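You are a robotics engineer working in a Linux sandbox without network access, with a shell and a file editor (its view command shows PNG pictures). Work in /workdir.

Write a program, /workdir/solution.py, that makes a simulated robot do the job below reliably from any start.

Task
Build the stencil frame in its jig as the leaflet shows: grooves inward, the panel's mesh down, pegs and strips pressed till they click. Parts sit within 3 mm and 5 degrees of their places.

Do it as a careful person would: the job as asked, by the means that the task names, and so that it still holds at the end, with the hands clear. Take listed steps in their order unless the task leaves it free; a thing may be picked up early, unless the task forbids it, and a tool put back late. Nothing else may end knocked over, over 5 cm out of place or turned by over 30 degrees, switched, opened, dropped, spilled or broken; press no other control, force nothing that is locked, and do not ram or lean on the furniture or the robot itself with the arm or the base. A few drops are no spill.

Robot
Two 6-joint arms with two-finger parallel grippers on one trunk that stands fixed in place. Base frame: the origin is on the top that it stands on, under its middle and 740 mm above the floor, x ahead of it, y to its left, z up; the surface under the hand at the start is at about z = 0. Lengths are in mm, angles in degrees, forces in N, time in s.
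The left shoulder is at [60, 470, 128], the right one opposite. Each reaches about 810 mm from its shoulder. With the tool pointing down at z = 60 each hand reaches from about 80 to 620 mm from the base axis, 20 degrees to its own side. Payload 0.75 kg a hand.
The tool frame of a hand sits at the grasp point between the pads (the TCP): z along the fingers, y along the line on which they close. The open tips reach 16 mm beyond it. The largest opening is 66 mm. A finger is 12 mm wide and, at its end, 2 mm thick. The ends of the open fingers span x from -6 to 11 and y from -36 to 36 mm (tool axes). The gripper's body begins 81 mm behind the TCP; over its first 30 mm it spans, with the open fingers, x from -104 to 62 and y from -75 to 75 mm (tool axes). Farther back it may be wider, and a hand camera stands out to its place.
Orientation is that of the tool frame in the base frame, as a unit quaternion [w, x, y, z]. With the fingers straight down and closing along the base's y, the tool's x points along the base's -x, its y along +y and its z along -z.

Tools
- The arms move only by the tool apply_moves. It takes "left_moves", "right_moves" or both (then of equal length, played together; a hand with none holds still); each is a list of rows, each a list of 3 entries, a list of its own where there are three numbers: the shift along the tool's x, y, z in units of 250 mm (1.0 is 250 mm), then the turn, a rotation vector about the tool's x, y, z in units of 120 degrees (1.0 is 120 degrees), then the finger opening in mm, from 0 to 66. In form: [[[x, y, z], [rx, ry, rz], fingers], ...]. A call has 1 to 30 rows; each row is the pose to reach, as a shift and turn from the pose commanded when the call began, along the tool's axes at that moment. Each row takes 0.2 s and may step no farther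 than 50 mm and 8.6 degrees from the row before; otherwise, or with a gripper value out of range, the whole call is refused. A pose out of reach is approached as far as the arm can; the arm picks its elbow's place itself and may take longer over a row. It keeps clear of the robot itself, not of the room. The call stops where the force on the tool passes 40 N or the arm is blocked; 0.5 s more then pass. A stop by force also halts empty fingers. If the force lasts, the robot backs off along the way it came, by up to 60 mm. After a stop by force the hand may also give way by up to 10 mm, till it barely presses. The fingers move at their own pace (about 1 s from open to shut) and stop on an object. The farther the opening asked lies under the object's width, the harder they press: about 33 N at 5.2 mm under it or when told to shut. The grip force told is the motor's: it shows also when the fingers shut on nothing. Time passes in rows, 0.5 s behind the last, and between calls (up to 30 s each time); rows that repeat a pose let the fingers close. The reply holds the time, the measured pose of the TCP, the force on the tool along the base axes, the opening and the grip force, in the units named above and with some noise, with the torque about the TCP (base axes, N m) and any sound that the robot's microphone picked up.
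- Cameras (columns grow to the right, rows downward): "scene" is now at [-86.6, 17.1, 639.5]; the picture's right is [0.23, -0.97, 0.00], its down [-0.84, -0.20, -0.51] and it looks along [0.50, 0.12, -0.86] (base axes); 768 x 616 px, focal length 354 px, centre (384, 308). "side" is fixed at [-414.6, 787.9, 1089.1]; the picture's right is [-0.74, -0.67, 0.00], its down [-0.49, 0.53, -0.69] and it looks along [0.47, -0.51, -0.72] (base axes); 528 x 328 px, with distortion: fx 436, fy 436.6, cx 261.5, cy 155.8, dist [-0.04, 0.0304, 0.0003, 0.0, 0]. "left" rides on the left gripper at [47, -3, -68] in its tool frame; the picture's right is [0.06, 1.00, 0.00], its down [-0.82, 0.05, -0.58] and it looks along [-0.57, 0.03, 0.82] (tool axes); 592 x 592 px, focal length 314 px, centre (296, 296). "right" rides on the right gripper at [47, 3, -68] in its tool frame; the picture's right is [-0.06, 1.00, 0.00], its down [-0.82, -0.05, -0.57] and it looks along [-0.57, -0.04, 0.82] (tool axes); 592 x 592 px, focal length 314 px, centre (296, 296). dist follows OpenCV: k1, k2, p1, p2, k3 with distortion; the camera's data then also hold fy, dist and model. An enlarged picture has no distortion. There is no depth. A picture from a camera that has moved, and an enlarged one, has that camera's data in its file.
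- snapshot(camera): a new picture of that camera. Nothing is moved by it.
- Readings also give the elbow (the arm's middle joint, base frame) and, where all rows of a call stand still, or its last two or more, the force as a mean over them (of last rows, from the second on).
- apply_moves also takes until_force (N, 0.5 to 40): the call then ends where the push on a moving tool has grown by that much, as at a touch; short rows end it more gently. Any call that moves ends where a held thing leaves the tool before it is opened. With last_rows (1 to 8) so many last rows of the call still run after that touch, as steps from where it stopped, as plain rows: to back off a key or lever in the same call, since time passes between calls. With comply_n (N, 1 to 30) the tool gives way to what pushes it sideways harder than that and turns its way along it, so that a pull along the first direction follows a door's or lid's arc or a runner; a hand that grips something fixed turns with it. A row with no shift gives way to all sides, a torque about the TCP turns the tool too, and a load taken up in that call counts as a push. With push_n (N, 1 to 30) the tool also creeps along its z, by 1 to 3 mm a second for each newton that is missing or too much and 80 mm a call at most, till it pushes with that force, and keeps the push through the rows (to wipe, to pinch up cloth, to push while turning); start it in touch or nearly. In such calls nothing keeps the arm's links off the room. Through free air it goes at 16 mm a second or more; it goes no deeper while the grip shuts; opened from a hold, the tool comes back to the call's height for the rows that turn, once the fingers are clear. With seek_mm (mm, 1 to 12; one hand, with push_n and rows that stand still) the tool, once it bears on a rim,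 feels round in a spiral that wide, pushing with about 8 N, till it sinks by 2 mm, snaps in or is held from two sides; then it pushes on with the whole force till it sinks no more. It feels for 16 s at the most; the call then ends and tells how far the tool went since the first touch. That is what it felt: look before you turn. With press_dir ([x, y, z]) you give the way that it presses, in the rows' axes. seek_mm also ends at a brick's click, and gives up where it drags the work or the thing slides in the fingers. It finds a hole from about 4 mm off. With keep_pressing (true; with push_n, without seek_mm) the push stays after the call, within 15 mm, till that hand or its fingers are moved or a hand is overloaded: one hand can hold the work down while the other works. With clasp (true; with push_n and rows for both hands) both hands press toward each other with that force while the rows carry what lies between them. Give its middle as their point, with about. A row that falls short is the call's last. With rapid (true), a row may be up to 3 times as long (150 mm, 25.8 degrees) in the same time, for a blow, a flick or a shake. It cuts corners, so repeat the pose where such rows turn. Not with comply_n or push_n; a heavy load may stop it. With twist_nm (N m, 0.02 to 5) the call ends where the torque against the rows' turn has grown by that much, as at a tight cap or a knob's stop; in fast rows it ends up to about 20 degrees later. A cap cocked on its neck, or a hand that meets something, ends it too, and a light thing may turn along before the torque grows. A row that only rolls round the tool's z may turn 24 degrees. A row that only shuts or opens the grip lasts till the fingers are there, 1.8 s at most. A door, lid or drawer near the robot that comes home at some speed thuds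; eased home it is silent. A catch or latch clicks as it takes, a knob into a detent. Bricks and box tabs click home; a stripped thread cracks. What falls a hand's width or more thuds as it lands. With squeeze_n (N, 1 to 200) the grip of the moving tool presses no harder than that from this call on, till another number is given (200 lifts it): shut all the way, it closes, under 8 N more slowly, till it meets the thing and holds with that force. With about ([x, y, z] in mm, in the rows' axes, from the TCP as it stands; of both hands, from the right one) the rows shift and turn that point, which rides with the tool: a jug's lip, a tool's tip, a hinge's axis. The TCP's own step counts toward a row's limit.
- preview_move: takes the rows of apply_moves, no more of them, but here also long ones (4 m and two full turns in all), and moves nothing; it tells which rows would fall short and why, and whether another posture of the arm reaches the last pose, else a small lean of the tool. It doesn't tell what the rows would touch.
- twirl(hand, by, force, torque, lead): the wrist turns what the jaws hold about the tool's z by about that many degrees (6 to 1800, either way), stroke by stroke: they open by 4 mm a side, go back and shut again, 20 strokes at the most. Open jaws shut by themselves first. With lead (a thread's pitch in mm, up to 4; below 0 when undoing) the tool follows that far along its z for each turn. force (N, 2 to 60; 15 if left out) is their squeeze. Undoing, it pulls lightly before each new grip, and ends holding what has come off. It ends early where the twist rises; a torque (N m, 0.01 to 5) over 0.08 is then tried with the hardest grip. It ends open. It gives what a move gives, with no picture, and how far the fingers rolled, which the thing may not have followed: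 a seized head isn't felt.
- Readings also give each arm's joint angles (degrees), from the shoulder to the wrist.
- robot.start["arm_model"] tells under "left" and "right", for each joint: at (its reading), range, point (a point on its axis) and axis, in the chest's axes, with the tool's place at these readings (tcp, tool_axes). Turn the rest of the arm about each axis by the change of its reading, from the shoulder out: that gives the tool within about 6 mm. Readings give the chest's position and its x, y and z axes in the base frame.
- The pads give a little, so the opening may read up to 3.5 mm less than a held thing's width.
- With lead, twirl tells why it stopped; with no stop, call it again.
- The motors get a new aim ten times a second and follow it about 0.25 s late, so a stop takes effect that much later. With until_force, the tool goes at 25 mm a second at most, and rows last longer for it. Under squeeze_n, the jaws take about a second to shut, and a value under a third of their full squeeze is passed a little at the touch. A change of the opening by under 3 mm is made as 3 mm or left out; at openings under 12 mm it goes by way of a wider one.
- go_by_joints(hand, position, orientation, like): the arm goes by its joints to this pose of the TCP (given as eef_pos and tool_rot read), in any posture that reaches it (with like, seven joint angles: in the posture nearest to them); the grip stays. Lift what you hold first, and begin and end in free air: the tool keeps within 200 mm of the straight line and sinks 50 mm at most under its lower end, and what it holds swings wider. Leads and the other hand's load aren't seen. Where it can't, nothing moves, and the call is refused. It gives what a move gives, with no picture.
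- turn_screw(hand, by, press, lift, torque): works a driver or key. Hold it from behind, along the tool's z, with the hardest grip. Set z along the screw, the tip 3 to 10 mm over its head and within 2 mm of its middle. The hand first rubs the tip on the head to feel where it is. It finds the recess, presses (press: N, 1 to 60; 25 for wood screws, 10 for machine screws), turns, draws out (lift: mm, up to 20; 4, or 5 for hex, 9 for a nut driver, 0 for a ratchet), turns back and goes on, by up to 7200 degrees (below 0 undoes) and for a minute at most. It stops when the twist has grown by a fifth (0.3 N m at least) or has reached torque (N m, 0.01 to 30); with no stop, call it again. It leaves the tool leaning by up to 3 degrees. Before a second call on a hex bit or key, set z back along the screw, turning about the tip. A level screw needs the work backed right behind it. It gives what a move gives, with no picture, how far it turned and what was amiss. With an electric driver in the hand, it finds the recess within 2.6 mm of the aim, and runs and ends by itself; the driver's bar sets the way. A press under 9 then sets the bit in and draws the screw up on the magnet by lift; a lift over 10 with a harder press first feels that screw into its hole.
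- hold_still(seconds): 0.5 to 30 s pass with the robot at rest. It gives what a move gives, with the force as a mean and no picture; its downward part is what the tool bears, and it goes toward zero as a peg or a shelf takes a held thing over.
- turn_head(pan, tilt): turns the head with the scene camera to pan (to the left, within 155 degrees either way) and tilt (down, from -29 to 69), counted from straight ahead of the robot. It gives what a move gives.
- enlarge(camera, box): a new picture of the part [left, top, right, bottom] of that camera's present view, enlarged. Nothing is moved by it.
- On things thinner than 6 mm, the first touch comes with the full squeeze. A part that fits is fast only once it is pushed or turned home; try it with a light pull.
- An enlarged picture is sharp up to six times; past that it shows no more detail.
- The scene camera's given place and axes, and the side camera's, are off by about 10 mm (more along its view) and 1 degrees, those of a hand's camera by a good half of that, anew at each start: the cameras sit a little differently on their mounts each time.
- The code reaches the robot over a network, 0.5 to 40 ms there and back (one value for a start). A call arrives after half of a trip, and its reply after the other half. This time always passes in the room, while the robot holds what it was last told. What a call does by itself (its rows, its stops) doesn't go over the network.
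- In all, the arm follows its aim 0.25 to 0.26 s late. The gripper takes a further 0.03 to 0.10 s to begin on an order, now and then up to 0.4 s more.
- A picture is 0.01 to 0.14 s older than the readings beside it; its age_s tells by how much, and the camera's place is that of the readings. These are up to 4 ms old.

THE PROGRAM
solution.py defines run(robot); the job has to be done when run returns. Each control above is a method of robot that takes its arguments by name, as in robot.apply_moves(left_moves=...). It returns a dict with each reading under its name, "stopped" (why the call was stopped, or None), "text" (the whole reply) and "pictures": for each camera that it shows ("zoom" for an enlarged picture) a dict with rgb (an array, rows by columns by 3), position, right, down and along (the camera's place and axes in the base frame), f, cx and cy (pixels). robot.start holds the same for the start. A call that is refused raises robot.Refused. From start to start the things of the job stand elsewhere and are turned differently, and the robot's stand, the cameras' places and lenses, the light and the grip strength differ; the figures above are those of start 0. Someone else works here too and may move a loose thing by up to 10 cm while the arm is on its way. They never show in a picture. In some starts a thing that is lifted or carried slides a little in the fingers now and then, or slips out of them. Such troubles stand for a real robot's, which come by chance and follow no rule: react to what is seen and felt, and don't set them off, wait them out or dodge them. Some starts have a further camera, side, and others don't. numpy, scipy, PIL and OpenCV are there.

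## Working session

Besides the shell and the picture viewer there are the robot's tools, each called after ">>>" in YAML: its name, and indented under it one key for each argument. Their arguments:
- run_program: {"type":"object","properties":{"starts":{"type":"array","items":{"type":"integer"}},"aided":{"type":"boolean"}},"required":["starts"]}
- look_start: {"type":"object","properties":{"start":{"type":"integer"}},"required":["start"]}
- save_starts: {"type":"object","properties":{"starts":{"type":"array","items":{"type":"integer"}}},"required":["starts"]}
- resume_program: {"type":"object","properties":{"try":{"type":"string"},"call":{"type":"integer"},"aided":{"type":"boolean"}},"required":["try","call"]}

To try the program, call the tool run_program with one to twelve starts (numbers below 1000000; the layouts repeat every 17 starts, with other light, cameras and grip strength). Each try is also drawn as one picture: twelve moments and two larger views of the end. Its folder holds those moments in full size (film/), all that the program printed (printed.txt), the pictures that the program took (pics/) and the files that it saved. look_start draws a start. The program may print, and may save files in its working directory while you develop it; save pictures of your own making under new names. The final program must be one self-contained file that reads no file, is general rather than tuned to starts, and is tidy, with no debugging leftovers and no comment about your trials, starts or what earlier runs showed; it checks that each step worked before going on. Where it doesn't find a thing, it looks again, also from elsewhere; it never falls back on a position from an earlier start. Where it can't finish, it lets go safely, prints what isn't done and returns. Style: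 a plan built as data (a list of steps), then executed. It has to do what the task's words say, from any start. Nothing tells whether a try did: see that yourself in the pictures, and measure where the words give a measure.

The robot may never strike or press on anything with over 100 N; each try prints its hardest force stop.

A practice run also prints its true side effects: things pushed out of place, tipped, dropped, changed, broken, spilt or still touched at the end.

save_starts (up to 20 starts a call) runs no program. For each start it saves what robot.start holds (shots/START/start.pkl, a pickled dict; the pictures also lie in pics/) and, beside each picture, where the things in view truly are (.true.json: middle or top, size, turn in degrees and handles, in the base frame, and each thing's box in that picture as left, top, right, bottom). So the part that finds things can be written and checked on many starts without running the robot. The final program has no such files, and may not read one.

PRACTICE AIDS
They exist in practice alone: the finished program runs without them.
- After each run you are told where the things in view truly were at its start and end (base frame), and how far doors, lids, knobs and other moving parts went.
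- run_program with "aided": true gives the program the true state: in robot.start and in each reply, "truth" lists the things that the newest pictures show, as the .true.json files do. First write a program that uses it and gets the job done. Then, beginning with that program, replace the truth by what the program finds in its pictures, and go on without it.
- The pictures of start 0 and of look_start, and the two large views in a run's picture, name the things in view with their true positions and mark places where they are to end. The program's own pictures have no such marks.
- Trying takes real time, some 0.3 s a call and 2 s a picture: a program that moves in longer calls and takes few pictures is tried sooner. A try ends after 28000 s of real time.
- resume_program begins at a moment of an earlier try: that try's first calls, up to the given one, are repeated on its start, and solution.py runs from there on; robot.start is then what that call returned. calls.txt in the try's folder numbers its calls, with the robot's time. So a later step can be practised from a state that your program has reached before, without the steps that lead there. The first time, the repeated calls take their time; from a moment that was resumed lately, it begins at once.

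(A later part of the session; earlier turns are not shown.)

```bash
cd /workdir && cat src/o_skill.py exp/log.py
```

```text
# ---------------------------------------------------------------- picking, passing, seating and pressing

ENTRY = {'long bar': 9, 'short bar': 10, 'peg': 18, 'panel': 15, 'strip': 9}     # height over its place at which a part goes in
SLACK = {'long bar': (0.7, 0.7, 1.5, 0.8, 0.8, 0.35), 'short bar': (0.5, 0.5, 1.5, 0.7, 0.7, 0.4),
         'peg': (0.6, 0.6, 1.8, 2.5, 2.5, 8), 'panel': (0.6, 0.6, 1.8, 0.9, 0.9, 0.35), 'strip': (0.5, 0.5, 1.6, 1.5, 1.5, 0.8)}
REACHING = (1.0, 1.0, 1.0, 2.5, 2.5, 2.5)
LAYING = (0.33, 0.33, 1.0, 0.6, 0.6, 0.16)
NUDGES = np.array([(0, 0, 0), (0, 0, 0), (0, 0, 0), (0.6, 0.6, 0), (-0.6, -0.6, 0), (0.6, -0.6, 0), (-0.6, 0.6, 0), (0, 0, 0)])
FORCES = (5, 9, 13, 17, 21, 25, 29, 33)


def reach_for(hand, goal):
    """Brings the open fingers round a part, along their length."""
    if hand.slide(goal @ back(18), 15):
        hand.settle(goal @ back(18), PINCH, np.multiply(REACHING, (1.3, 1.3, 3, 1, 1, 1)), 3)
    left = hand.settle(goal, PINCH, REACHING, 4) if hand.sure and hand.slide(goal, 7, 1) else math.inf
    say('    reach', left, gap(goal @ pose(at=PINCH), hand.tool @ pose(at=PINCH)))
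    if left > 3:
        raise Trouble('something is in the way of the fingers')


def close_on(hand, part, hold):
    hand.set_fingers(0, 2)
    say('    close', hold.width, hand.opening, hand.reply[hand.name + '_grasp_force'])
    if not max(hold.width - 5, 1) < hand.opening < hold.width + 3:
        hand.set_fingers(hold.opening)
        raise Trouble(f'the fingers missed a {part.kind}')
    hand.held, hand.width = part, hand.opening


def centred(hand, at, hold):
    """The grip on a part that was at a pose, once the pads have drawn it into line between them."""
    step = gap(ORIGIN, inverse(at @ hold.grip @ pose(at=PINCH)) @ hand.tool @ pose(at=PINCH)) * (1, 0, 1, 0, 1, 0)
    return hold.grip @ pose(at=PINCH) @ nudged(ORIGIN, step) @ pose(at=-PINCH)


def pick_up(cell, part, onward):
    """Takes a loose part and lifts it. Gives the hand that holds it."""
    for _ in range(4):
        hold = plan_pick(cell, part, onward)
        hand = hold.hand
        cell.park(cell.other(hand))
        hand.asked = float(hold.opening)
        cell.travel(hand, hand.arm.joints(hold.at @ hold.grip @ back(STAND_BACK)), 3)
        before = [at for at, _ in attitudes(part)]
        watch_lying(cell, hand, part)
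        now = [at for at, _ in attitudes(part)]
        if len(now) == len(before):
            at = now[np.argmin([norm(b - hold.at) for b in before])]
            costs, openings = standing(hand, np.array([at @ hold.grip]), np.array([hold.width]), cell.room(part))
            if np.isfinite(costs[0]) and norm(gap(at, hold.at) / (6, 6, 6, 10, 10, 10)) < 1:
                break
    else:
        raise Trouble(f'a {part.kind} cannot be made out')
    hand.asked = float(openings[0])
    reach_for(hand, at @ hold.grip)
    grip, as_it_lay = centred(hand, at, hold), inverse(part.pose) @ hand.tool
    close_on(hand, part, hold)
    hand.grip = grip
    hand.slide(shifted(hand.tool, 35 * UP), 10, 2)
    watch_held(cell, hand, grips=[as_it_lay] if part.kind == 'strip' else [])
    return hand


def hand_over(cell, giver, hold):
    """Passes a part to the other hand, unless a close look shows that the two grips don't go together."""
    part, taker = giver.held, hold.hand
    cell.park(taker)
    cell.travel(giver, giver.arm.joints(hold.at @ giver.grip))
    taker.asked = float(hold.opening)
    cell.travel(taker, taker.arm.joints(giver.tool @ inverse(giver.grip) @ hold.grip @ back(STAND_BACK)), 3)
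    at = watch_held(cell, giver, taker)[taker] @ part.pose
    if not np.isfinite(passing(giver.grip, giver.width, hold.grip[None], [hold.width], 1.0)[0]):
        return
    reach_for(taker, at @ hold.grip)
    grip = centred(taker, at, hold)
    close_on(taker, part, hold)
    taker.grip, giver.held = grip, None
    giver.set_fingers(giver.width + TAKING_ROOM + 2, 1)
    giver.slide(giver.tool @ back(STAND_BACK), 14, 2)
    watch_held(cell, taker, giver)


def set_down(cell, hand):
    """Lays the part in a hand on a bare spot of the table."""
    tool, opening = resting_place(cell, hand)
    say('  set down', hand.held.kind, (tool @ inverse(hand.grip))[:3, 3], (tool @ inverse(hand.grip))[2, :3])
    cell.park(cell.other(hand))
    cell.travel(hand, hand.arm.joints(shifted(tool, 35 * UP)))
    hand.slide(tool, 6, 1)
    let_go(hand, opening)


def let_go(hand, opening):
    hand.held.pose, hand.held = hand.tool @ inverse(hand.grip), None
    hand.set_fingers(opening, 1)
    hand.slide(hand.tool @ back(STAND_BACK), 12, 3)


def height_over(hand, place):
    """How far the part in a hand is above a place."""
    return (hand.tool @ inverse(hand.grip))[2, 3] - place[2, 3]


def off_place(shape, at, place):
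    """How far a shape's corners are at the most from those at a place: sideways and in height."""
    steps = carry(at, shape.box) - carry(place, shape.box)
    return norm(steps[:, :2], axis=1).max(), np.abs(steps[:, 2]).max()


def foot_of(hand):
    """The middle of the held part's underside, in the tool's axes."""
    return carry(inverse(hand.grip), hand.held.shape.low * Z)


def enter(hand, place):
    """Lines a part up just over its place and lowers it gently. Gives how deep it went in."""
    kind, foot = hand.held.kind, foot_of(hand)
    q = hand.arm.joints(shifted(place, (ENTRY[kind] - 0.5) * UP) @ hand.grip)
    down = np.array([0, -1 / hand.arm.slopes(q, foot)[2, 1], 0, 0, 0, 0])      # the shoulder alone lowers it most exactly
    hover = hand.arm.tool(q - 3.5 * down)
    hand.slide(hover, 6)
    left = hand.settle(hover, foot, SLACK[kind])
    say('    hover', left, gap(hover @ pose(at=foot), hand.tool @ pose(at=foot)))
    hand.ease(down * (height_over(hand, place) - ENTRY[kind] + 5), 4)
    say('    enter', height_over(hand, place) - ENTRY[kind], gap(place, hand.tool @ inverse(hand.grip)), carry(hand.tool, foot)[:2] - place[:2, 3])
    return ENTRY[kind] - height_over(hand, place)


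def push_in(hand, place):
    """Pushes a peg or a strip in as far as the fingers may go. Tells whether it went."""
    kind, foot = hand.held.kind, foot_of(hand)
    if kind == 'peg':       # bring its tip over the lower bar's hole
        over = shifted(place, 11.5 * UP) @ hand.grip
        hand.slide(over, 3)
        left = hand.settle(over, foot, SLACK[kind], 5)
        say('    lower', left, gap(over @ pose(at=foot), hand.tool @ pose(at=foot)))
    lowest = place[2, 3] + hand.held.shape.low[2] + LET_GO[kind] + 1
    tool = shifted(place, min(height_over(hand, place), 8) * UP) @ hand.grip
    return carry(hand.tool, foot)[2] < lowest or hand.bear_down(tool, foot, FORCES[:6], lowest) < lowest or hand.clicked


def seat(cell, hand, index, turned, opening):
    """Puts the part in a hand into a place and lets it go."""
    part, helper, kind = hand.held, cell.other(hand), hand.held.kind
    over = shifted(place_of(cell, kind, index) @ turned, (ENTRY[kind] + 7) * UP)
    cell.park(helper)
    cell.travel(hand, hand.arm.joints(shifted(over, 18 * UP) @ hand.grip))
    hand.slide(over @ hand.grip, 10, 3)
    helper.asked, hand.clicked = WIDE, False
    view = viewpoint(cell, helper, hand, hand.q, over[:3, 3] + (part.shape.low[2] - 1) * UP)
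    watchers = [hand] + [helper] * (view is not None)
    if view is not None:
        cell.travel(helper, view, 3)

    def aim():
        """Looks, and gives the place as the hand has to be sent to it, by the upper and by the lower bar."""
        frame = watch_held(cell, *watchers, zoom=2 if kind in SMALL else 1)[hand]
        return [frame @ place_of(cell, kind, index, makers) @ turned for makers in (None, ('long bar',) if kind == 'peg' else None)]

    for nudge in NUDGES:
        place, lower = aim()
        depth = enter(hand, shifted(place, nudge))
        if kind in SMALL:
            say('    holes', (lower - place)[:2, 3])
            if depth > (2.5 if kind == 'peg' else 0.5) and push_in(hand, shifted(lower, nudge)):
                break
        elif depth > 2.5:
            hand.slide(shifted(place, (LET_GO[kind] + 0.7) * UP) @ hand.grip, 4, 3)
            place = shifted(aim()[0], LET_GO[kind] * UP)
            if off_place(part.shape, hand.tool @ inverse(hand.grip), place)[1] < 4.5:
                left = hand.settle(place @ hand.grip, foot_of(hand), np.multiply(LAYING, 2 if kind == 'panel' else 1), 14)
                say('    lay', left, gap(place, hand.tool @ inverse(hand.grip)))
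                break
        hand.slide(shifted(hand.tool, (over[2, 3] - (hand.tool @ inverse(hand.grip))[2, 3]) * UP), 5, 3)
        hand.make_sure()
    else:
        raise Trouble(f'a {kind} will not go in')
    left_at = LET_GO[kind] if kind in SMALL and not hand.clicked else 0
    part.place, part.home = index, hand.clicked and kind in SMALL
    try:
        let_go(hand, opening)
    finally:
        part.pose = shifted(place_of(cell, kind, index) @ turned, left_at * UP)
    if kind not in SMALL:
        check_seated(cell, part, part.pose, watchers)


def check_seated(cell, part, place, watchers):
    """Counts a bar or the panel as loose again unless it lies flat and well enough for what follows."""
    watch_seated(cell, part, watchers)
    aside, height = off_place(part.shape, part.pose, place)
    say('    seated', aside, height, gap(place, part.pose))
    if height > 2.5 or aside > (2.5 if part.kind == 'panel' else 1.1 + 0.3 * part.tries):
        part.tries += 1
        cell.unseat(part)
    else:
        part.pose = nudged(place, gap(place, part.pose) * (1, 1, 0, 0, 0, 1))


def bring(cell, part):
    """Takes a part that is in a hand to a free place, from hand to hand if need be."""
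    for _ in range(6):
        hand = next(h for h in cell.hands if h.held)
        room, turns = cell.room(), alike(part.kind)
        ways = seating(cell, part.kind, hand, turns @ hand.grip, np.full(len(turns), hand.width), room)
        cost, index, k = min(((costs.min(), index, costs.argmin()) for index, (costs, _) in ways.items()), default=(np.inf, 0, 0))
        start = Hold(hand, hand.grip, hand.width, None, None)
        total, holds = chain_of_holds(part.kind, [(0, cost, start)], finishing(cell, part.kind, room), cell.hands, room)
        say('  plan', hand.name, cost, total, index, holds and [(h.hand.name, float(h.width), round(angle_between(h.grip[:3, 2], -UP))) for h in holds])
        if holds is None:
            break
        if len(holds) == 1:
            return seat(cell, hand, index, turns[k], ways[index][1][k])
        hand_over(cell, hand, holds[1])
    raise Trouble(f'a {part.kind} cannot be brought to its place')


def fit_part(cell, kind):
    """Fetches a part of a kind and seats it, or else clears away one that is in the way."""
    if not cell.loose(kind):
        cell.survey(cell.head_view())
    if not cell.loose(kind):
        cell.look_around(kind)
    part = next_part(cell, kind)
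    origin = part.pose[:3, 3]
    try:
        hand = pick_up(cell, part, part.kind == kind)
    except Trouble:
        cell.mishaps.append(origin)
        raise
    if part.kind == kind:
        bring(cell, part)
    else:
        set_down(cell, hand)


def pressing_pose(cell, point, noise):
    """The hand, and the pose of its tool, that can best press down on a point with shut fingers."""
    tools = np.array([pose(turn(rot_z(way) @ X * lean) @ rot_z(yaw) @ DOWN) for yaw in range(0, 360, 30)
                      for lean in range(0, 41, 10) for way in range(0, 360 if lean else 1, 30)])
    ends = carry(tools, [(x, y, 16) for x in (-1.45, 8.45) for y in (-2.1, 2.1)])
    lowest = ends[..., 2] < ends[..., 2].min(1, keepdims=True) + 0.4
    tools = shifted(tools, point - (ends * lowest[..., None]).sum(1) / lowest.sum(1, keepdims=True))
    room, ways = cell.room(), []
    for hand in cell.hands:
        costs = standing(hand, shifted(tools, 9 * UP), np.zeros(len(tools)), room)[0] + 8 * (1 + tools[:, 2, 2])
        costs += np.nan_to_num(np.abs(hand.arm.joints(tools) - hand.q).max(1)) / 100 + cell.rng.uniform(0, noise)
        ways.append((costs.min(), hand, tools[costs.argmin()]))
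    cost, hand, tool = min(ways, key=lambda way: way[0])
    if not np.isfinite(cost):
        raise Trouble('neither hand can press there')
    return hand, tool


def press_part(cell, kind):
    """Presses a peg or a strip down till it clicks."""
    part = next(p for p in cell.seated(kind) if not p.home)
    along = (0, 0, 14, -14)[part.tries % 4] * (kind == 'strip')
    top = carry(part.pose, (along, 0, part.shape.high[2]))
    home = PLACES[kind][part.place][2, 3] + part.shape.high[2]
    hand, tool = pressing_pose(cell, top, 3 * part.tries)
    tip = carry(inverse(tool), top)
    cell.park(cell.other(hand))
    hand.asked, hand.clicked = 0.0, False
    cell.travel(hand, hand.arm.joints(shifted(tool, 25 * UP)))
    hand.slide(shifted(tool, 4 * UP), 10)
    hand.settle(shifted(tool, 4 * UP), tip, (1, 1, 2, 4, 4, 8), 4)
    proud = hand.bear_down(tool, tip, FORCES, home - 4) - home
    say('    pressed', hand.clicked, proud)
    part.pose = shifted(part.pose, (home - top[2] + (0 if hand.clicked else max(proud, 0))) * UP)
    part.tries += 1
    part.home = hand.clicked or part.tries > 2 and abs(proud) < 1.3
    hand.slide(shifted(hand.tool, 25 * UP), 12)
    if not part.home:
        if part.tries > 3:
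            part.place, part.tries = None, 0
        raise Trouble(f'a {kind} has not clicked')
import pickle as _pickle, time as _time, traceback as _traceback
np.set_printoptions(precision=2, suppress=True, linewidth=190)
_OUT = [None]
def say(*a):
    if _OUT[0] is None: _OUT[0] = open('out.txt', 'w')
    print(*[round(float(x), 2) if isinstance(x, (float, np.floating)) else x for x in a], file=_OUT[0], flush=True)
class _Logged:
    def __init__(s, r):
        s.r = r; s.start = r.start; s.Refused = r.Refused; s.n = 0; s.f = open('calls.pkl', 'wb'); s.clock = 0; s.put('start', {}, r.start)
    def put(s, name, kw, rep):
        if isinstance(rep, dict):
            s.clock = rep.get('clock', s.clock)
            rep = dict(rep, pictures={k: dict(p, rgb=cv2.imencode('.png', p['rgb'])[1] if name == 'start' else None) for k, p in (rep.get('pictures') or {}).items()})
        _pickle.dump((name, kw, rep), s.f); s.f.flush()
    def __getattr__(s, name):
        def call(**kw):
            try: rep = getattr(s.r, name)(**kw)
            except s.Refused as e: s.put(name, kw, str(e)); say('REFUSED', name, e); raise
            s.n += 1; s.put(name, kw, rep)
            if rep.get('stopped'): say('  STOP', s.n, rep['stopped'][:95])
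            if rep.get('heard'): say('  HEARD', s.n, rep['heard'])
            return rep
        return call
ROBOT = [None]
def _wrap(f):
    def run(robot):
        ROBOT[0] = r = _Logged(robot); t = _time.time()
        try: f(r)
        except BaseException: say(_traceback.format_exc())
        say('END calls', r.n, 'clock', r.clock, 'wall', _time.time() - t, 'cpu', _time.process_time())
    return run
_SHOWN = [0]
def show(traces):
    _SHOWN[0] += 1; ims = []
    for v in dict.fromkeys(t.view for t in traces):
        im = (255 * (v.rgb / 255.) ** .7).astype(np.uint8)
        for t in traces:
            if t.count and t.view is v:
                for p, q in zip(t.pixel, t.match(np.zeros(t.count), .3)[2]): cv2.circle(im, tuple((p * 16).round().astype(int).tolist()), 14, (0, 255, 0) if q > .3 else (255, 0, 0), -1, cv2.LINE_AA, 4)
        ims.append(cv2.resize(im, (592 * im.shape[1] // im.shape[0], 592)))
    cv2.imwrite(f'fit{_SHOWN[0]:03d}.jpg', np.hstack(ims)[..., ::-1])
    return f'#{_SHOWN[0]}@{ROBOT[0].n}'
def blame(e):
    return [(f.name, f.lineno) for f in _traceback.extract_tb(e.__traceback__)[1:]] if isinstance(e, Trouble) else _traceback.format_exc()
run = _wrap(run)
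```

```bash
cd /workdir && ls runs/018_start0 | head -20; for s in 0 1 2 3 6 13; do echo "== $s"; grep -E "STEP|TROUBLE|END" runs/018_start$s/out.txt | cut -c1-170 | awk '{printf "%s | ", $0} END{print ""}' | sed 's/STEP //g; s/ till it clicks//g' | cut -c1-2600; done
```

```text
calls.pkl
calls.txt
film
film.png
fit001.jpg
fit002.jpg
fit003.jpg
fit004.jpg
fit005.jpg
fit006.jpg
fit007.jpg
fit008.jpg
fit009.jpg
fit010.jpg
fit011.jpg
fit012.jpg
fit013.jpg
fit014.jpg
fit015.jpg
fit016.jpg
== 0
find the jig and the parts 0 0.0 | calibrate the left arm 12 5.3 | calibrate the right arm 34 57.7 | seat long bar 1 54 96.0 | seat long bar 2 80 131.1 | seat short bar 1 110 177.6 | seat short bar 2 156 235.5 | seat peg 1 208 324.5 | press peg 1 248 392.3 | seat peg 2 260 411.3 | press peg 2 313 499.9 | seat peg 3 323 516.1 | TROUBLE seat peg 3 the peg has slipped in the fingers 333 [('fit_part', 2150), ('bring', 2131), ('seat', 2065), ('travel', 1520), ('follow', 788), ('send', 777)] | seat short bar 2 344 542.1 | TROUBLE seat short bar 2 a short bar will not go in 429 [('fit_part', 2150), ('bring', 2131), ('seat', 2095)] | seat short bar 2 446 662.0 | TROUBLE seat short bar 2 SVD did not converge 535 Traceback (most recent call last): | seat short bar 2 550 789.9 | TROUBLE seat short bar 2 a short bar will not go in 624 [('fit_part', 2150), ('bring', 2131), ('seat', 2095)] | seat short bar 2 640 897.8 | TROUBLE seat short bar 2 a short bar will not go in 719 [('fit_part', 2150), ('bring', 2131), ('seat', 2095)] | seat long bar 2 734 1009.9 | TROUBLE seat long bar 2 there is no way to take a long bar 734 [('fit_part', 2142), ('next_part', 1753)] | seat long bar 2 742 1009.9 | TROUBLE seat long bar 2 there is no way to take a long bar 742 [('fit_part', 2142), ('next_part', 1753)] |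 seat long bar 2 750 1009.9 | TROUBLE seat long bar 2 there is no way to take a long bar 750 [('fit_part', 2142), ('next_part', 1753)] | seat long bar 2 758 1009.9 | TROUBLE seat long bar 2 there is no way to take a long bar 758 [('fit_part', 2142), ('next_part', 1753)] | seat long bar 2 766 1009.9 | TROUBLE seat long bar 2 there is no way to take a long bar 766 [('fit_part', 2142), ('next_part', 1753)] | seat long bar 2 774 1009.9 | TROUBLE seat long bar 2 there is no way to take a long bar 774 [('fit_part', 2142), ('next_part', 1753)] | seat long bar 2 782 1009.9 | TROUBLE seat long bar 2 there is no way to take a long bar 782 [('fit_part', 2142), ('next_part', 1753)] | seat long bar 2 790 1009.9 | TROUBLE seat long bar 2 there is no way to take a long bar 790 [('fit_part', 2142), ('next_part', 1753)] | END calls 790 clock 1009.9 wall 1974.35 cpu 67.66 | 
== 1
find the jig and the parts 0 0.0 | calibrate the left arm 12 4.7 | calibrate the right arm 34 57.9 | seat long bar 1 55 99.5 | TROUBLE seat long bar 1 a long bar is no longer where it was 57 [('fit_part', 2145), ('pick_up', 1963), ('watch_lying', 1892)] | seat long bar 1 66 108.6 | seat long bar 2 91 144.6 | seat short bar 1 125 195.9 | seat short bar 2 157 243.3 | seat peg 1 208 327.2 | press peg 1 237 377.5 | seat peg 2 246 394.0 | press peg 2 290 478.6 | seat peg 3 299 493.6 | press peg 3 343 566.3 | seat peg 4 353 582.2 | press peg 4 397 664.6 | seat panel 1 405 680.1 | seat strip 1 434 723.7 | press strip 1 459 778.4 | seat strip 2 467 795.2 | press strip 2 487 828.3 | seat strip 3 494 840.3 | press strip 3 517 884.4 | seat strip 4 525 900.8 | press strip 4 545 942.0 | seat strip 5 552 956.9 | TROUBLE seat strip 5 a strip cannot be made out 564 [('fit_part', 2145), ('pick_up', 1971)] | seat strip 5 574 1002.4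 | press strip 5 616 1074.7 | seat strip 6 623 1086.3 | press strip 6 690 1218.3 | clear the hands and look the frame over 698 1232.3 | END calls 708 clock 1239.5 wall 2067.98 cpu 57.51 | 
== 2
find the jig and the parts 0 0.0 | calibrate the left arm 10 5.1 | calibrate the right arm 33 57.5 | seat long bar 1 54 94.2 | seat long bar 2 84 133.9 | seat short bar 1 119 186.0 | seat short bar 2 170 252.0 | seat peg 1 217 338.2 | press peg 1 244 384.7 | seat peg 2 253 400.8 | press peg 2 299 485.2 | seat peg 3 308 500.6 | press peg 3 349 575.6 | seat peg 4 360 593.1 | press peg 4 409 679.5 | seat panel 1 417 695.2 | seat strip 1 449 740.6 | press strip 1 491 817.9 | seat strip 2 497 828.0 | press strip 2 515 858.1 | seat strip 3 523 868.5 | press strip 3 566 954.0 | seat strip 4 573 966.4 | press strip 4 599 1013.7 | TROUBLE press strip 4 a strip has not clicked 609 [('press_part', 2195)] | press strip 4 617 1036.8 | TROUBLE press strip 4 a strip has not clicked 625 [('press_part', 2195)] | press strip 4 633 1054.9 | TROUBLE press strip 4 a strip has not clicked 646 [('press_part', 2195)] | press strip 4 655 1083.4 | TROUBLE press strip 4 a strip has not clicked 665 [('press_part', 2195)] | seat strip 4 673 1102.7 | TROUBLE seat strip 4 a strip is no longer where it was 675 [('fit_part', 2145), ('pick_up', 1963), ('watch_lying', 1892)] | seat strip 4 682 1112.6 | TROUBLE seat strip 4 a strip will not go in 792 [('fit_part', 2150), ('bring', 2131), ('seat', 2095)] | seat strip 4 808 1303.3 | TROUBLE seat strip 4 a strip is no longer where it was 810 [('fit_part', 2145), ('pick_up', 1963), ('watch_lying', 1892)] | seat strip 4 817 1313.0 | TROUBLE seat strip 4 something is in the way of the fingers 828 [('fit_part', 2145), ('pick_up', 1973), ('reach_for', 1936)] | seat strip 4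 837 1337.1 | TROUBLE seat strip 4 a strip will not go in 951 [('fit_part', 2150), ('bring', 2131), ('seat', 2095)] | seat strip 4 970 1535.4 | TROUBLE seat strip 4 a strip will not go in 1066 [('fit_part', 2150), ('bring', 2131), ('seat', 2095)] | seat strip 4 1082 1687.8 | TROUBLE seat strip 4 the left arm found no clear way 1087 [('fit_part', 2145), ('pick_up', 1961), ('travel', 1523)] | seat strip 4 1096 1709.6 | TROUBLE seat strip 4 the left arm found no clear way 1118 [('fit_part', 2150), ('bring', 2132), ('hand_over', 1988), ('travel', 1523)] | END calls 1124 clock 1768.6 wall 4349.07 cpu 135.64 | 
== 3
find the jig and the parts 0 0.0 | calibrate the left arm 12 4.9 | calibrate the right arm 35 59.7 | TROUBLE calibrate the right arm the right camera cannot make out the jig 54 [('calibrate', 1657)] | calibrate the right arm 64 101.0 | TROUBLE calibrate the right arm the right camera cannot make out the jig 84 [('calibrate', 1657)] | calibrate the right arm 93 145.9 | TROUBLE calibrate the right arm the right camera cannot make out the jig 111 [('calibrate', 1657)] | calibrate the right arm 121 187.8 | seat long bar 1 145 242.0 | seat long bar 2 173 279.8 | seat short bar 1 206 330.9 | seat short bar 2 243 382.8 | seat short bar 2 286 456.1 | seat peg 1 312 494.2 | press peg 1 352 566.0 | seat peg 2 360 579.5 | press peg 2 404 659.4 | seat peg 3 413 674.5 | press peg 3 453 743.8 | seat peg 4 466 763.6 | press peg 4 515 856.7 | seat panel 1 524 870.9 | seat panel 1 558 923.5 | TROUBLE seat panel 1 there is no way to take a panel 558 [('fit_part', 2142), ('next_part', 1753)] | seat panel 1 570 935.0 | TROUBLE seat panel 1 there is no way to take a panel 570 [('fit_part', 2142), ('next_part', 1753)] | seat panel 1 578 935.0 | TROUBLE seat panel 1 there is no way to take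 a panel 578 [('fit_part', 2142), ('next_part', 1753)] | seat panel 1 586 935.0 | TROUBLE seat panel 1 there is no way to take a panel 586 [('fit_part', 2142), ('next_part', 1753)] | seat panel 1 594 935.0 | TROUBLE seat panel 1 there is no way to take a panel 594 [('fit_part', 2142), ('next_part', 1753)] | seat panel 1 602 935.0 | TROUBLE seat panel 1 there is no way to take a panel 602 [('fit_part', 2142), ('next_part', 1753)] | seat panel 1 610 935.0 | TROUBLE seat panel 1 there is no way to take a panel 610 [('fit_part', 2142), ('next_part', 1753)] | seat panel 1 618 935.0 | TROUBLE seat panel 1 there is no way to take a panel 618 [('fit_part', 2142), ('next_part', 1753)] | END calls 618 clock 935.0 wall 1666.51 cpu 64.41 | 
== 6
find the jig and the parts 0 0.0 | calibrate the left arm 12 4.0 | calibrate the right arm 33 51.4 | seat long bar 1 56 99.9 | seat long bar 2 85 147.4 | seat short bar 1 132 228.8 | seat short bar 2 186 295.9 | seat peg 1 218 344.6 | press peg 1 260 422.1 | seat peg 2 270 442.4 | press peg 2 297 491.1 | seat peg 3 306 508.4 | press peg 3 344 576.0 | seat peg 4 352 589.3 | TROUBLE seat peg 4 a peg cannot be brought to its place 374 [('fit_part', 2150), ('bring', 2133)] | seat peg 4 391 657.2 | press peg 4 430 724.0 | seat panel 1 440 742.0 | TROUBLE seat panel 1 the panel has slipped in the fingers 450 [('fit_part', 2150), ('bring', 2131), ('seat', 2065), ('travel', 1520), ('follow', 788), ('send', 777)] | seat panel 1 461 769.0 | TROUBLE seat panel 1 a panel is nowhere to be seen 536 [('fit_part', 2141), ('look_around', 1619)] | seat panel 1 545 897.8 | TROUBLE seat panel 1 a panel is nowhere to be seen 620 [('fit_part', 2141), ('look_around', 1619)] | seat panel 1 629 1029.7 | TROUBLE seat panel 1 a panel is nowhere to be seen 705 [('fit_part',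 2141), ('look_around', 1619)] | seat panel 1 714 1164.5 | TROUBLE seat panel 1 a panel is nowhere to be seen 789 [('fit_part', 2141), ('look_around', 1619)] | seat panel 1 798 1296.1 | TROUBLE seat panel 1 a panel is nowhere to be seen 873 [('fit_part', 2141), ('look_around', 1619)] | seat panel 1 882 1427.6 | TROUBLE seat panel 1 a panel is nowhere to be seen 957 [('fit_part', 2141), ('look_around', 1619)] | seat panel 1 966 1560.5 | TROUBLE seat panel 1 a panel is nowhere to be seen 1042 [('fit_part', 2141), ('look_around', 1619)] | seat panel 1 1051 1690.2 | TROUBLE seat panel 1 a panel is nowhere to be seen 1126 [('fit_part', 2141), ('look_around', 1619)] | END calls 1127 clock 1823.3 wall 2603.79 cpu 123.11 | 
== 13
find the jig and the parts 0 0.0 | calibrate the left arm 10 5.4 | TROUBLE calibrate the left arm the left camera cannot make out the jig 32 [('calibrate', 1657)] | calibrate the left arm 40 62.5 | calibrate the right arm 61 109.7 | seat long bar 1 81 150.5 | seat long bar 2 107 189.7 | seat short bar 1 133 226.8 | seat short bar 2 160 269.8 | seat peg 1 203 349.1 | press peg 1 246 435.7 | seat peg 2 255 449.4 | press peg 2 329 582.2 | seat peg 3 338 597.3 | press peg 3 381 676.5 | seat peg 4 391 692.8 | press peg 4 433 772.8 | seat panel 1 442 788.6 | seat strip 1 473 830.9 | press strip 1 533 943.4 | seat strip 2 542 958.4 | press strip 2 567 1010.1 | seat strip 3 574 1026.1 | press strip 3 658 1161.6 | seat strip 4 667 1178.6 | press strip 4 689 1216.5 | seat strip 5 698 1235.1 | press strip 5 762 1350.6 | seat strip 6 770 1364.6 | press strip 6 841 1497.4 | clear the hands and look the frame over 850 1516.2 | END calls 857 clock 1519.0 wall 2518.05 cpu 70.58 | 
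```

```bash
cd /workdir && awk '/STEP seat peg 1/,/STEP seat short bar 2 446/' runs/018_start0/out.txt | cut -c1-230 | head -120
```

```text
STEP seat peg 1 208 324.5
  pick peg [ 182.31 -217.32    8.58] tilt 91.84 cost 7.19 [('right', 7.8, 21.8, 13), ('left', 18.0, 30.0, 56)]
    lying peg [-0.38  0.17  0.41 -1.28  1.03  0.  ] 0.66 #26@211
    reach 0.55 [ 0.32  0.45 -0.23  0.09  0.11  0.  ]
    close 7.8 6.5 33.2
    fit [-0.06  0.04  0.21 -0.81 -0.87  0.75] [(64, 0.98)] cam 0.0 #27@216
  plan right inf 5.29 0 [('right', 6.5, 106), ('left', 18.0, 0)]
    fit [ 0.28 -0.04 -0.75  0.35 -0.32 -0.27] [(64, 0.94), (39, 0.57)] cam 0.44 #28@221
    reach 0.97 [-0.19  0.25  0.97  0.2   0.22  0.72]
    close 18.0 16.2 33.2
    fit [ 0.07  0.28 -0.36  2.29  0.64 -0.01] [(28, 0.91), (40, 0.93)] cam 0.32 #29@230
  plan left 1.4 1.4 2 [('left', 16.2, 2)]
    fit [ 0.39 -0.06 -0.63 -3.02 -1.51 -0.  ] [(25, 0.87), (38, 0.86)] cam 0.54 #30@238
    hover 0.64 [ 0.36  0.13 -0.52  0.   -0.15  0.32]
    enter -3.73 [-0.74  0.29 14.27 -0.09  0.29  0.47] [-0.78  0.27]
    holes [0.46 0.98]
    lower 0.9 [ 0.01 -0.42  1.63 -0.14 -0.1  -0.06]
    push left 5 [-0.16 -0.29  0.55] [4.5, -3.2, 10.3] False
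    push left 9 [ 0.04 -0.25 -1.25] [4.4, -2.7, 14.6] False
STEP press peg 1 till it clicks 248 392.3
    push left 5 [-1.07 -0.29  8.12] [4.7, -3.1, 14.3] False
    push left 9 [-1.59 -0.36  6.45] [2.1, -0.9, 14.7] False
  HEARD 258 snap
    push left 13 [-1.19 -0.44  3.92] [9.1, -6.4, 20.7] True
    pressed True -0.08
STEP seat peg 2 260 411.3
  pick peg [ 258.5  -228.32    8.75] tilt 91.86 cost 7.16 [('right', 7.8, 21.8, 13), ('left', 18.0, 30.0, 69)]
    lying peg [-0.22 -0.07 -0.8   0.19 -0.09  0.16] 0.82 #31@264
    reach 0.77 [ 0.24 -0.74 -0.64  0.14 -0.18  0.02]
    close 7.8 6.5 33.4
    fit [-0.17  0.02 -1.06 -0.72 -0.82  0.66] [(63, 0.99)] cam 0.0 #32@269
  plan right inf 5.42 0 [('right', 6.5, 106), ('left', 18.0, 0)]
    fit [ 0.22 -0.01 -0.69  0.36  0.08 -0.29] [(63, 0.97), (40, 0.75)] cam 0.48 #33@276
    reach 0.61 [ 0.5  -0.34  0.48 -0.07 -0.26  0.04]
    close 18.0 16.3 33.1
    fit [-0.41  0.33  0.17  1.6   0.9  -0.04] [(28, 0.92), (42, 0.85)] cam 0.27 #34@284
  plan left 1.4 1.4 3 [('left', 16.3, 2)]
    fit [ 0.17 -0.02 -0.51 -0.01 -0.31  0.01] [(28, 0.83), (46, 0.9)] cam 0.14 #35@292
    hover 0.88 [-0.04 -0.53 -0.2  -0.13 -0.13  0.06]
    enter -0.01 [ 1.34  0.51 17.99  0.21 -0.5  -0.28] [1.46 0.57]
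    holes [ 0.22 -1.46]
    fit [-0.07 -0.    0.07  0.42  0.22  0.  ] [(28, 0.87), (46, 0.91)] cam 0.21 #36@302
    hover 0.43 [ 0.04  0.24 -0.77 -0.12  0.18  0.02]
    enter -4.04 [-0.89 -1.09 13.96 -0.62  0.72 -0.01] [-1.09 -1.24]
    holes [ 0.22 -1.47]
    lower 0.47 [-0.04 -0.01  0.85  0.04 -0.44 -0.13]
    push left 5 [-0.27  0.06  0.84] [3.5, -4.0, 10.0] False
    push left 9 [-0.59 -0.12 -0.82] [2.3, -3.3, 12.9] False
STEP press peg 2 till it clicks 313 499.9
    push left 5 [-0.03 -1.64  9.39] [0.1, -1.9, 13.2] False
    push left 9 [-0.14 -1.74  8.29] [5.3, -6.3, 18.7] False
    push left 13 [-0.85 -2.25  6.62] [4.0, -7.1, 20.4] False
  HEARD 321 snap
    push left 17 [-1.55 -2.59  4.72] [4.0, -7.0, 22.6] True
    pressed True 0.72
STEP seat peg 3 323 516.1
  pick peg [368.57 -75.67  26.39] tilt 2.97 cost 2.81 [('right', 18.0, 32.0, 3)]
    lying peg [ 0.57  1.07  0.17 -0.99  5.6   0.08] 0.65 #37@327
    reach 0.16 [ 0.07 -0.06 -0.16  0.1   0.09 -0.26]
    close 18.0 16.0 33.3
    fit [-0.94 -0.05  3.84  0.39  2.08 -0.  ] [(31, 0.76)] cam 0.0 #38@332
  plan right 1.4 1.4 1 [('right', 16.0, 2)]
  STOP 333 stopped in row 5 (right hand): the held thing left the tool; the commanded pose is now the meas
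TROUBLE seat peg 3 the peg has slipped in the fingers 333 [('fit_part', 2150), ('bring', 2131), ('seat', 2065), ('travel', 1520), ('follow', 788), ('send', 777)]
    there short bar 0 0.89 [-0.83 -3.18 -0.03  0.04 -0.04 -0.3 ]
    there panel None 0.7 [-0.16 -0.55 -0.07 -0.02 -0.07 -0.38]
    there strip None 0.19 [-0.79  0.7   0.31 -0.03  0.11 -0.29]
    there strip None 0.29 [-1.64 -0.13  4.13 19.95  7.59  2.48]
    there strip None 0.02 [-0.94 -0.52  4.44  7.62 -6.89  1.92]
    there strip None 0.43 [ 0.08 -0.31  0.87 -1.1   0.08 -0.13]
    there strip None 0.67 [-0.03 -0.04  0.08 -0.06 -0.18 -0.02]
    there strip None 0.28 [-1.52  1.66  2.32 21.34  3.06 -1.99]
    there peg None 0.15 [-0.84  0.24  0.34 -0.89 -0.85  0.52]
  survey [('panel', [-356, 130, 19], 0.7), ('strip', [235, -75, 20], np.float64(0.89)), ('strip', [406, -205, 9], np.float64(0.83)), ('strip', [298, 223, 8], np.float64(0.65)), ('strip', [235, -30, 22], np.float64(0.8)), ('short b
STEP seat short bar 2 344 542.1
  pick short bar [111.71  -2.83  32.78] tilt 0.36 cost inf []
    lying short bar [-0.38 -0.07  0.11  0.18  2.61 -0.03] 0.89 #39@347
    reach 0.92 [-0.2   0.35  0.92  0.06 -0.   -0.07]
    close 34 33.3 33.2
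    fit [ 0.4  -0.   -1.24 -1.91 -0.27 -0.05] [(220, 0.86)] cam 0.64 #40@352
  plan right 1.4 1.4 0 [('right', 33.3, 2)]
    fit [ 0.32  0.01 -0.15  0.02  0.01  0.02] [(220, 0.85), (220, 0.76)] cam 2.54 #41@357
    hover 0.73 [ 0.08  0.15  1.1  -0.05  0.1  -0.06]
    enter -0.04 [ 0.21  0.05  9.96 -0.    0.11 -0.04] [0.19 0.01]
    fit [-0.18  0.01 -0.06  0.11  0.16  0.05] [(220, 0.85), (220, 0.79)] cam 2.56 #42@367
    hover 0.69 [ 0.32  0.13 -0.16  0.26 -0.05 -0.25]
    enter -1.04 [ 0.44  1.39  8.96  0.62 -0.1  -0.15] [0.44 1.46]
    fit [ 0.03 -0.01 -0.03  0.09  0.12  0.02] [(220, 0.85), (220, 0.78)] cam 2.76 #43@374
    hover 1.09 [-0.06  0.54  0.6   0.15  0.16  0.14]
    enter -2.41 [ 0.31 -0.23  7.59 -0.13 -0.21  0.24] [ 0.33 -0.28]
    fit [ 0.26  0.01 -0.13  0.59  2.43  0.19] [(220, 0.83), (220, 0.78)] cam 2.11 #44@380
    hover 0.47 [-0.12 -0.12 -0.54  0.27  0.16  0.19]
    enter -3.56 [-0.77  0.48  6.44  0.39  0.17  0.32] [-0.82  0.49]
    fit [ 1.03 -0.31  0.34  1.93 -0.81 -0.95] [(220, 0.59), (220, 0.22)] cam 1.03 #45@386
    fit [ 0.74  0.04 -0.55  0.15  3.38  0.04] [(220, 0.81), (220, 0.8)] cam 2.11 #46@386
    fit [-0.97 -0.04  0.5  -0.11  0.07 -0.  ] [(220, 0.82), (220, 0.81)] cam 2.22 #47@389
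    hover 1.15 [-0.17  0.55 -1.3   0.65  0.48  0.17]
    enter -3.75 [-0.14  0.52  6.25  0.63  0.45  0.13] [-0.26  0.58]
    fit [-0.14 -0.54  1.53  1.85  1.02 -0.75] [(220, 0.61), (220, 0.27)] cam 2.14 #48@397
    fit [ 0.39  0.02 -0.27  0.03  3.62  0.06] [(220, 0.84), (220, 0.82)] cam 2.62 #49@397
    fit [-1.35 -0.02  0.39  0.09  0.2  -0.04] [(220, 0.83), (220, 0.74)] cam 0.64 #50@400
    hover 1.04 [-0.25  0.01  1.56 -0.1   0.32  0.03]
    enter -3.83 [ 0.21  0.18  6.17 -0.34  0.01 -0.06] [0.18 0.09]
    fit [ 0.35  0.03 -0.21 -0.03  3.95 -0.11] [(220, 0.83), (220, 0.65)] cam 1.04 #51@408
    fit [ 0.89 -0.03 -0.31  0.15 -0.18 -0.03] [(220, 0.84), (220, 0.77)] cam 2.38 #52@411
    hover 1.05 [ 0.06  0.24  1.58  0.16 -0.02  0.14]
    enter -3.96 [ 0.44  0.01  6.04  0.09 -0.27  0.06] [ 0.43 -0.04]
    fit [ 1.1   0.1  -1.04  0.33  2.45 -0.36] [(220, 0.6), (220, 0.35)] cam 1.66 #53@417
    fit [ 0.18  0.04 -0.27 -0.15  3.79  0.12] [(220, 0.83), (220, 0.8)] cam 2.48 #54@417
    fit [-0.07 -0.03  0.14  0.13 -0.12 -0.06] [(220, 0.84), (220, 0.79)] cam 2.41 #55@420
    hover 0.81 [-0.06  0.4  -0.48  0.15 -0.29  0.08]
    enter -4.24 [ 0.14  0.11  5.76 -0.02 -0.48  0.05] [0.18 0.07]
    fit [-0.55 -0.53  1.28  2.16  1.6  -1.11] [(220, 0.61), (220, 0.3)] cam 1.3 #56@428
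    fit [ 0.8   0.02 -0.48  0.34  3.48  0.04] [(220, 0.81), (220, 0.81)] cam 2.01 #57@428
TROUBLE seat short bar 2 a short bar will not go in 429 [('fit_part', 2150), ('bring', 2131), ('seat', 2095)]
  set down short bar [ -81.8  -239.04   11.5 ] [ 0. -0.  1.]
    there panel None 0.71 [-0.24 -0.45 -0.19  0.06 -0.01 -0.35]
    there strip None 0.28 [-1.68 -0.08  4.07 19.86  7.61  2.49]
    there strip None 0.44 [ 0.16 -0.45  0.73 -1.49  0.07 -0.35]
    there strip None 0.68 [-0.07 -0.13  0.15 -0.06 -0.03 -0.03]
```

```bash
cd /workdir && ls runs/018_start0 | grep -v fit; cat runs/018_start0/printed.txt | tail -12 | cut -c1-300; ls runs/018_start0/film
```

```text
calls.pkl
calls.txt
film
film.png
out.txt
pics
printed.txt
solution.py
seat short bar 2: SVD did not converge
seat short bar 2: a short bar will not go in
seat short bar 2: a short bar will not go in
seat long bar 2: there is no way to take a long bar
seat long bar 2: there is no way to take a long bar
seat long bar 2: there is no way to take a long bar
seat long bar 2: there is no way to take a long bar
seat long bar 2: there is no way to take a long bar
seat long bar 2: there is no way to take a long bar
seat long bar 2: there is no way to take a long bar
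seat long bar 2: there is no way to take a long bar
Not done: seat long bar 2; seat short bar 2; seat peg 3; press peg 3 till it clicks; seat peg 4; press peg 4 till it clicks; seat panel 1; seat strip 1; press strip 1 till it clicks; seat strip 2; press strip 2 till it clicks; seat strip 3; press strip 3 till it clicks; seat strip 4; press strip 4 t
00_0s.png
01_35s.png
02_77s.png
03_124s.png
04_178s.png
05_249s.png
06_346s.png
07_481s.png
08_661s.png
09_779s.png
10_912s.png
11_1021s.png
```

```bash
cd /workdir && awk '/STEP seat strip 1/,/STEP seat strip 4 673/' runs/018_start2/out.txt | grep -vE "there|survey|pick|plan|reach|close|holes|lying" | cut -c1-150 | head -130
```

```text
STEP seat strip 1 449 740.6
    fit [-0.03 -0.09 -1.09  0.81 -0.63  0.74] [(220, 0.64)] cam 0.0 #51@459
    fit [-0.03 -0.75 -1.11  0.91 -0.62  0.61] [(220, 0.64)] cam 0.0 #52@459
    fit [-0.03 -0.09 -1.1   0.82 -0.64  0.74] [(220, 0.64)] cam 0.0 #53@459
    fit [ -0.04  -0.09  -1.09   0.9  -14.59   0.64] [(220, 0.64)] cam 0.0 #54@459
    fit [-0.03 -0.09 -1.11  0.72 13.32  0.84] [(220, 0.64)] cam 0.0 #55@459
    fit [ -5.29  -0.34   4.87   1.44 -22.36   0.47] [(220, 0.55)] cam 0.0 #56@459
    fit [-0.79 -0.1  -0.16  0.64 30.58  0.93] [(220, 0.63)] cam 0.0 #57@459
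    fit [ 0.4   0.01 -0.59 -0.02  0.59 -0.15] [(220, 0.63), (112, 0.88)] cam 0.4 #58@465
    fit [-0.51  0.01 -0.08 -0.51 -0.17  0.07] [(83, 0.85), (220, 0.6)] cam 0.28 #59@475
    fit [-1.02 -0.04  0.4   0.45  0.76 -0.04] [(84, 0.98), (129, 0.72)] cam 0.71 #60@483
    hover 1.18 [-0.58  0.13  0.76 -0.01 -0.06  0.15]
    enter -1.68 [-0.42 -0.83  7.32 -0.35  0.01 -0.35] [-0.44 -0.88]
    push left 5 [-1.05 -0.65 -0.98] [3.1, -6.0, 4.4] False
STEP press strip 1 till it clicks 491 817.9
  HEARD 495 snap
    push left 5 [-1.65  0.67  5.53] [4.5, -9.0, 16.4] True
    pressed True 1.53
STEP seat strip 2 497 828.0
    fit [ 0.28  0.04  0.09  2.66 -0.4   0.58] [(85, 0.95)] cam 0.0 #62@507
    fit [-0.15  0.02 -0.05 -0.02  0.33 -0.07] [(85, 0.96)] cam 0.05 #63@510
    hover 0.89 [-0.28 -0.34 -1.42  0.42 -0.28 -0.11]
    enter -5.24 [ 0.77 -0.62  3.76 -0.11 -1.05 -0.  ] [ 0.92 -0.64]
STEP press strip 2 till it clicks 515 858.1
    push right 5 [-0.04 -0.21  6.23] [1.8, 1.2, 11.8] False
    push right 9 [-0.3  -0.16  6.03] [4.3, 5.9, 19.8] False
    push right 13 [-0.24 -0.13  5.93] [1.8, 2.7, 21.7] False
  HEARD 521 snap
    push right 17 [-0.01 -0.75  5.02] [8.8, 10.9, 28.9] True
    pressed True 1.02
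STEP seat strip 3 523 868.5
    fit [-1.42  0.06  0.66  0.06  0.41  0.26] [(191, 0.62)] cam 0.0 #66@533
    fit [-1.4   0.07  0.64  0.08  0.4   0.24] [(191, 0.62)] cam 0.0 #67@533
    fit [-1.34  0.06  0.6   0.14  0.39  0.29] [(191, 0.62)] cam 0.0 #68@533
    fit [ -1.39   0.04   0.59   0.2  -13.42   0.32] [(191, 0.61)] cam 0.0 #69@533
    fit [-1.03  0.05  0.25  0.09 14.62  0.32] [(189, 0.61)] cam 0.0 #70@533
    fit [ -3.18  -0.07   4.44   0.02 -16.6    0.55] [(193, 0.52)] cam 0.0 #71@533
    fit [ 0.29 -0.02  1.76  2.38 23.06  0.97] [(202, 0.51)] cam 0.0 #72@533
    fit [ 0.86 -0.2   0.23  2.62 -1.64  0.43] [(180, 0.71), (164, 0.83)] cam 0.32 #73@540
    fit [-0.94 -0.03  0.62 -3.99 -2.07 -0.22] [(90, 0.96), (220, 0.72)] cam 0.78 #74@547
    fit [ 0.01  0.03 -0.05  4.26 -0.51  0.28] [(90, 0.96), (194, 0.75)] cam 0.21 #75@558
    hover 0.95 [-0.43  0.21  0.67 -0.07 -0.15  0.15]
    enter -1.91 [-0.94  1.26  7.09  0.14  0.06  0.04] [-0.97  1.29]
    push left 5 [-1.7   0.2  -1.46] [9.0, -7.4, 9.6] False
STEP press strip 3 till it clicks 566 954.0
    push left 5 [-1.66 -0.39  6.89] [1.5, -0.3, 11.4] False
  HEARD 571 snap
    push left 9 [-1.73 -0.16  5.82] [1.7, -2.0, 18.2] True
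    pressed True 1.82
STEP seat strip 4 573 966.4
    fit [-0.61 -0.01  1.    0.81  2.37  0.62] [(85, 0.87)] cam 0.0 #78@586
    fit [ 0.45 -0.08 -0.31 -2.63 -2.6  -0.63] [(85, 0.95), (176, 0.73)] cam 0.47 #79@591
    hover 1.19 [-0.58  0.12 -0.85 -0.07  0.17  0.19]
    enter -1.65 [-0.98  0.51  7.35 -0.05  0.13  0.24] [-0.98  0.49]
    push right 5 [ 0.46  0.62 -2.4 ] [4.0, 8.8, 11.6] False
STEP press strip 4 till it clicks 599 1013.7
    push left 5 [ 0.57 -0.48 10.  ] [3.9, -7.4, 23.0] False
    push left 9 [ 0.51 -0.44 10.01] [4.4, -6.5, 25.3] False
    push left 13 [ 0.48 -0.33 10.02] [5.6, -8.9, 32.8] False
    push left 17 [ 0.5  -0.3  10.13] [1.7, -5.4, 34.5] False
  STOP 608 stopped in row 3 (left hand): the force on the tool passed its limit at 40 N (the readings are 
    push left 21 [ 1.07 -0.27 10.44] [-1.2, 1.4, -1.2] False
    pressed False 6.13
TROUBLE press strip 4 till it clicks a strip has not clicked 609 [('press_part', 2195)]
STEP press strip 4 till it clicks 617 1036.8
    push left 5 [-1.36 -1.1   9.94] [5.5, -8.4, 16.8] False
    push left 9 [-1.4  -1.04  9.97] [3.0, -6.5, 20.1] False
    push left 13 [-1.4  -1.04  9.97] [4.8, -5.6, 25.4] False
    push left 17 [-1.6  -1.02 10.08] [1.4, -2.0, 27.8] False
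  STOP 624 stopped in row 4 (left hand): the force on the tool passed its limit at 40 N (the readings are 
    push left 21 [-1.26 -1.22  9.9 ] [-1.4, 0.3, 2.2] False
    pressed False 6.08
TROUBLE press strip 4 till it clicks a strip has not clicked 625 [('press_part', 2195)]
STEP press strip 4 till it clicks 633 1054.9
    push right 5 [-0.25  5.8   7.23] [5.6, 15.6, 14.7] False
    push right 9 [-0.23  5.43  7.14] [-3.4, -6.0, 11.7] False
    push right 13 [-0.42  5.14  7.04] [-5.4, -13.5, 13.5] False
    push right 17 [-0.4   5.17  7.04] [-1.8, -2.9, 19.9] False
  STOP 645 stopped in row 4 (right hand): the force on the tool passed its limit at 40 N (the readings are
    push right 21 [-0.02  5.98  8.13] [-3.7, -12.3, -2.2] False
    pressed False 3.04
TROUBLE press strip 4 till it clicks a strip has not clicked 646 [('press_part', 2195)]
STEP press strip 4 till it clicks 655 1083.4
    push left 5 [ 1.63 -0.91 11.68] [2.2, -5.0, 29.3] False
    push left 9 [ 1.64 -0.78 11.7 ] [0.0, -1.6, 31.2] False
  STOP 664 stopped in row 4 (left hand): the force on the tool passed its limit at 40 N (the readings are 
    push left 13 [ 1.73 -1.   11.6 ] [-1.5, 2.3, 4.6] False
    pressed False 7.7
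TROUBLE press strip 4 till it clicks a strip has not clicked 665 [('press_part', 2195)]
STEP seat strip 4 673 1102.7
```

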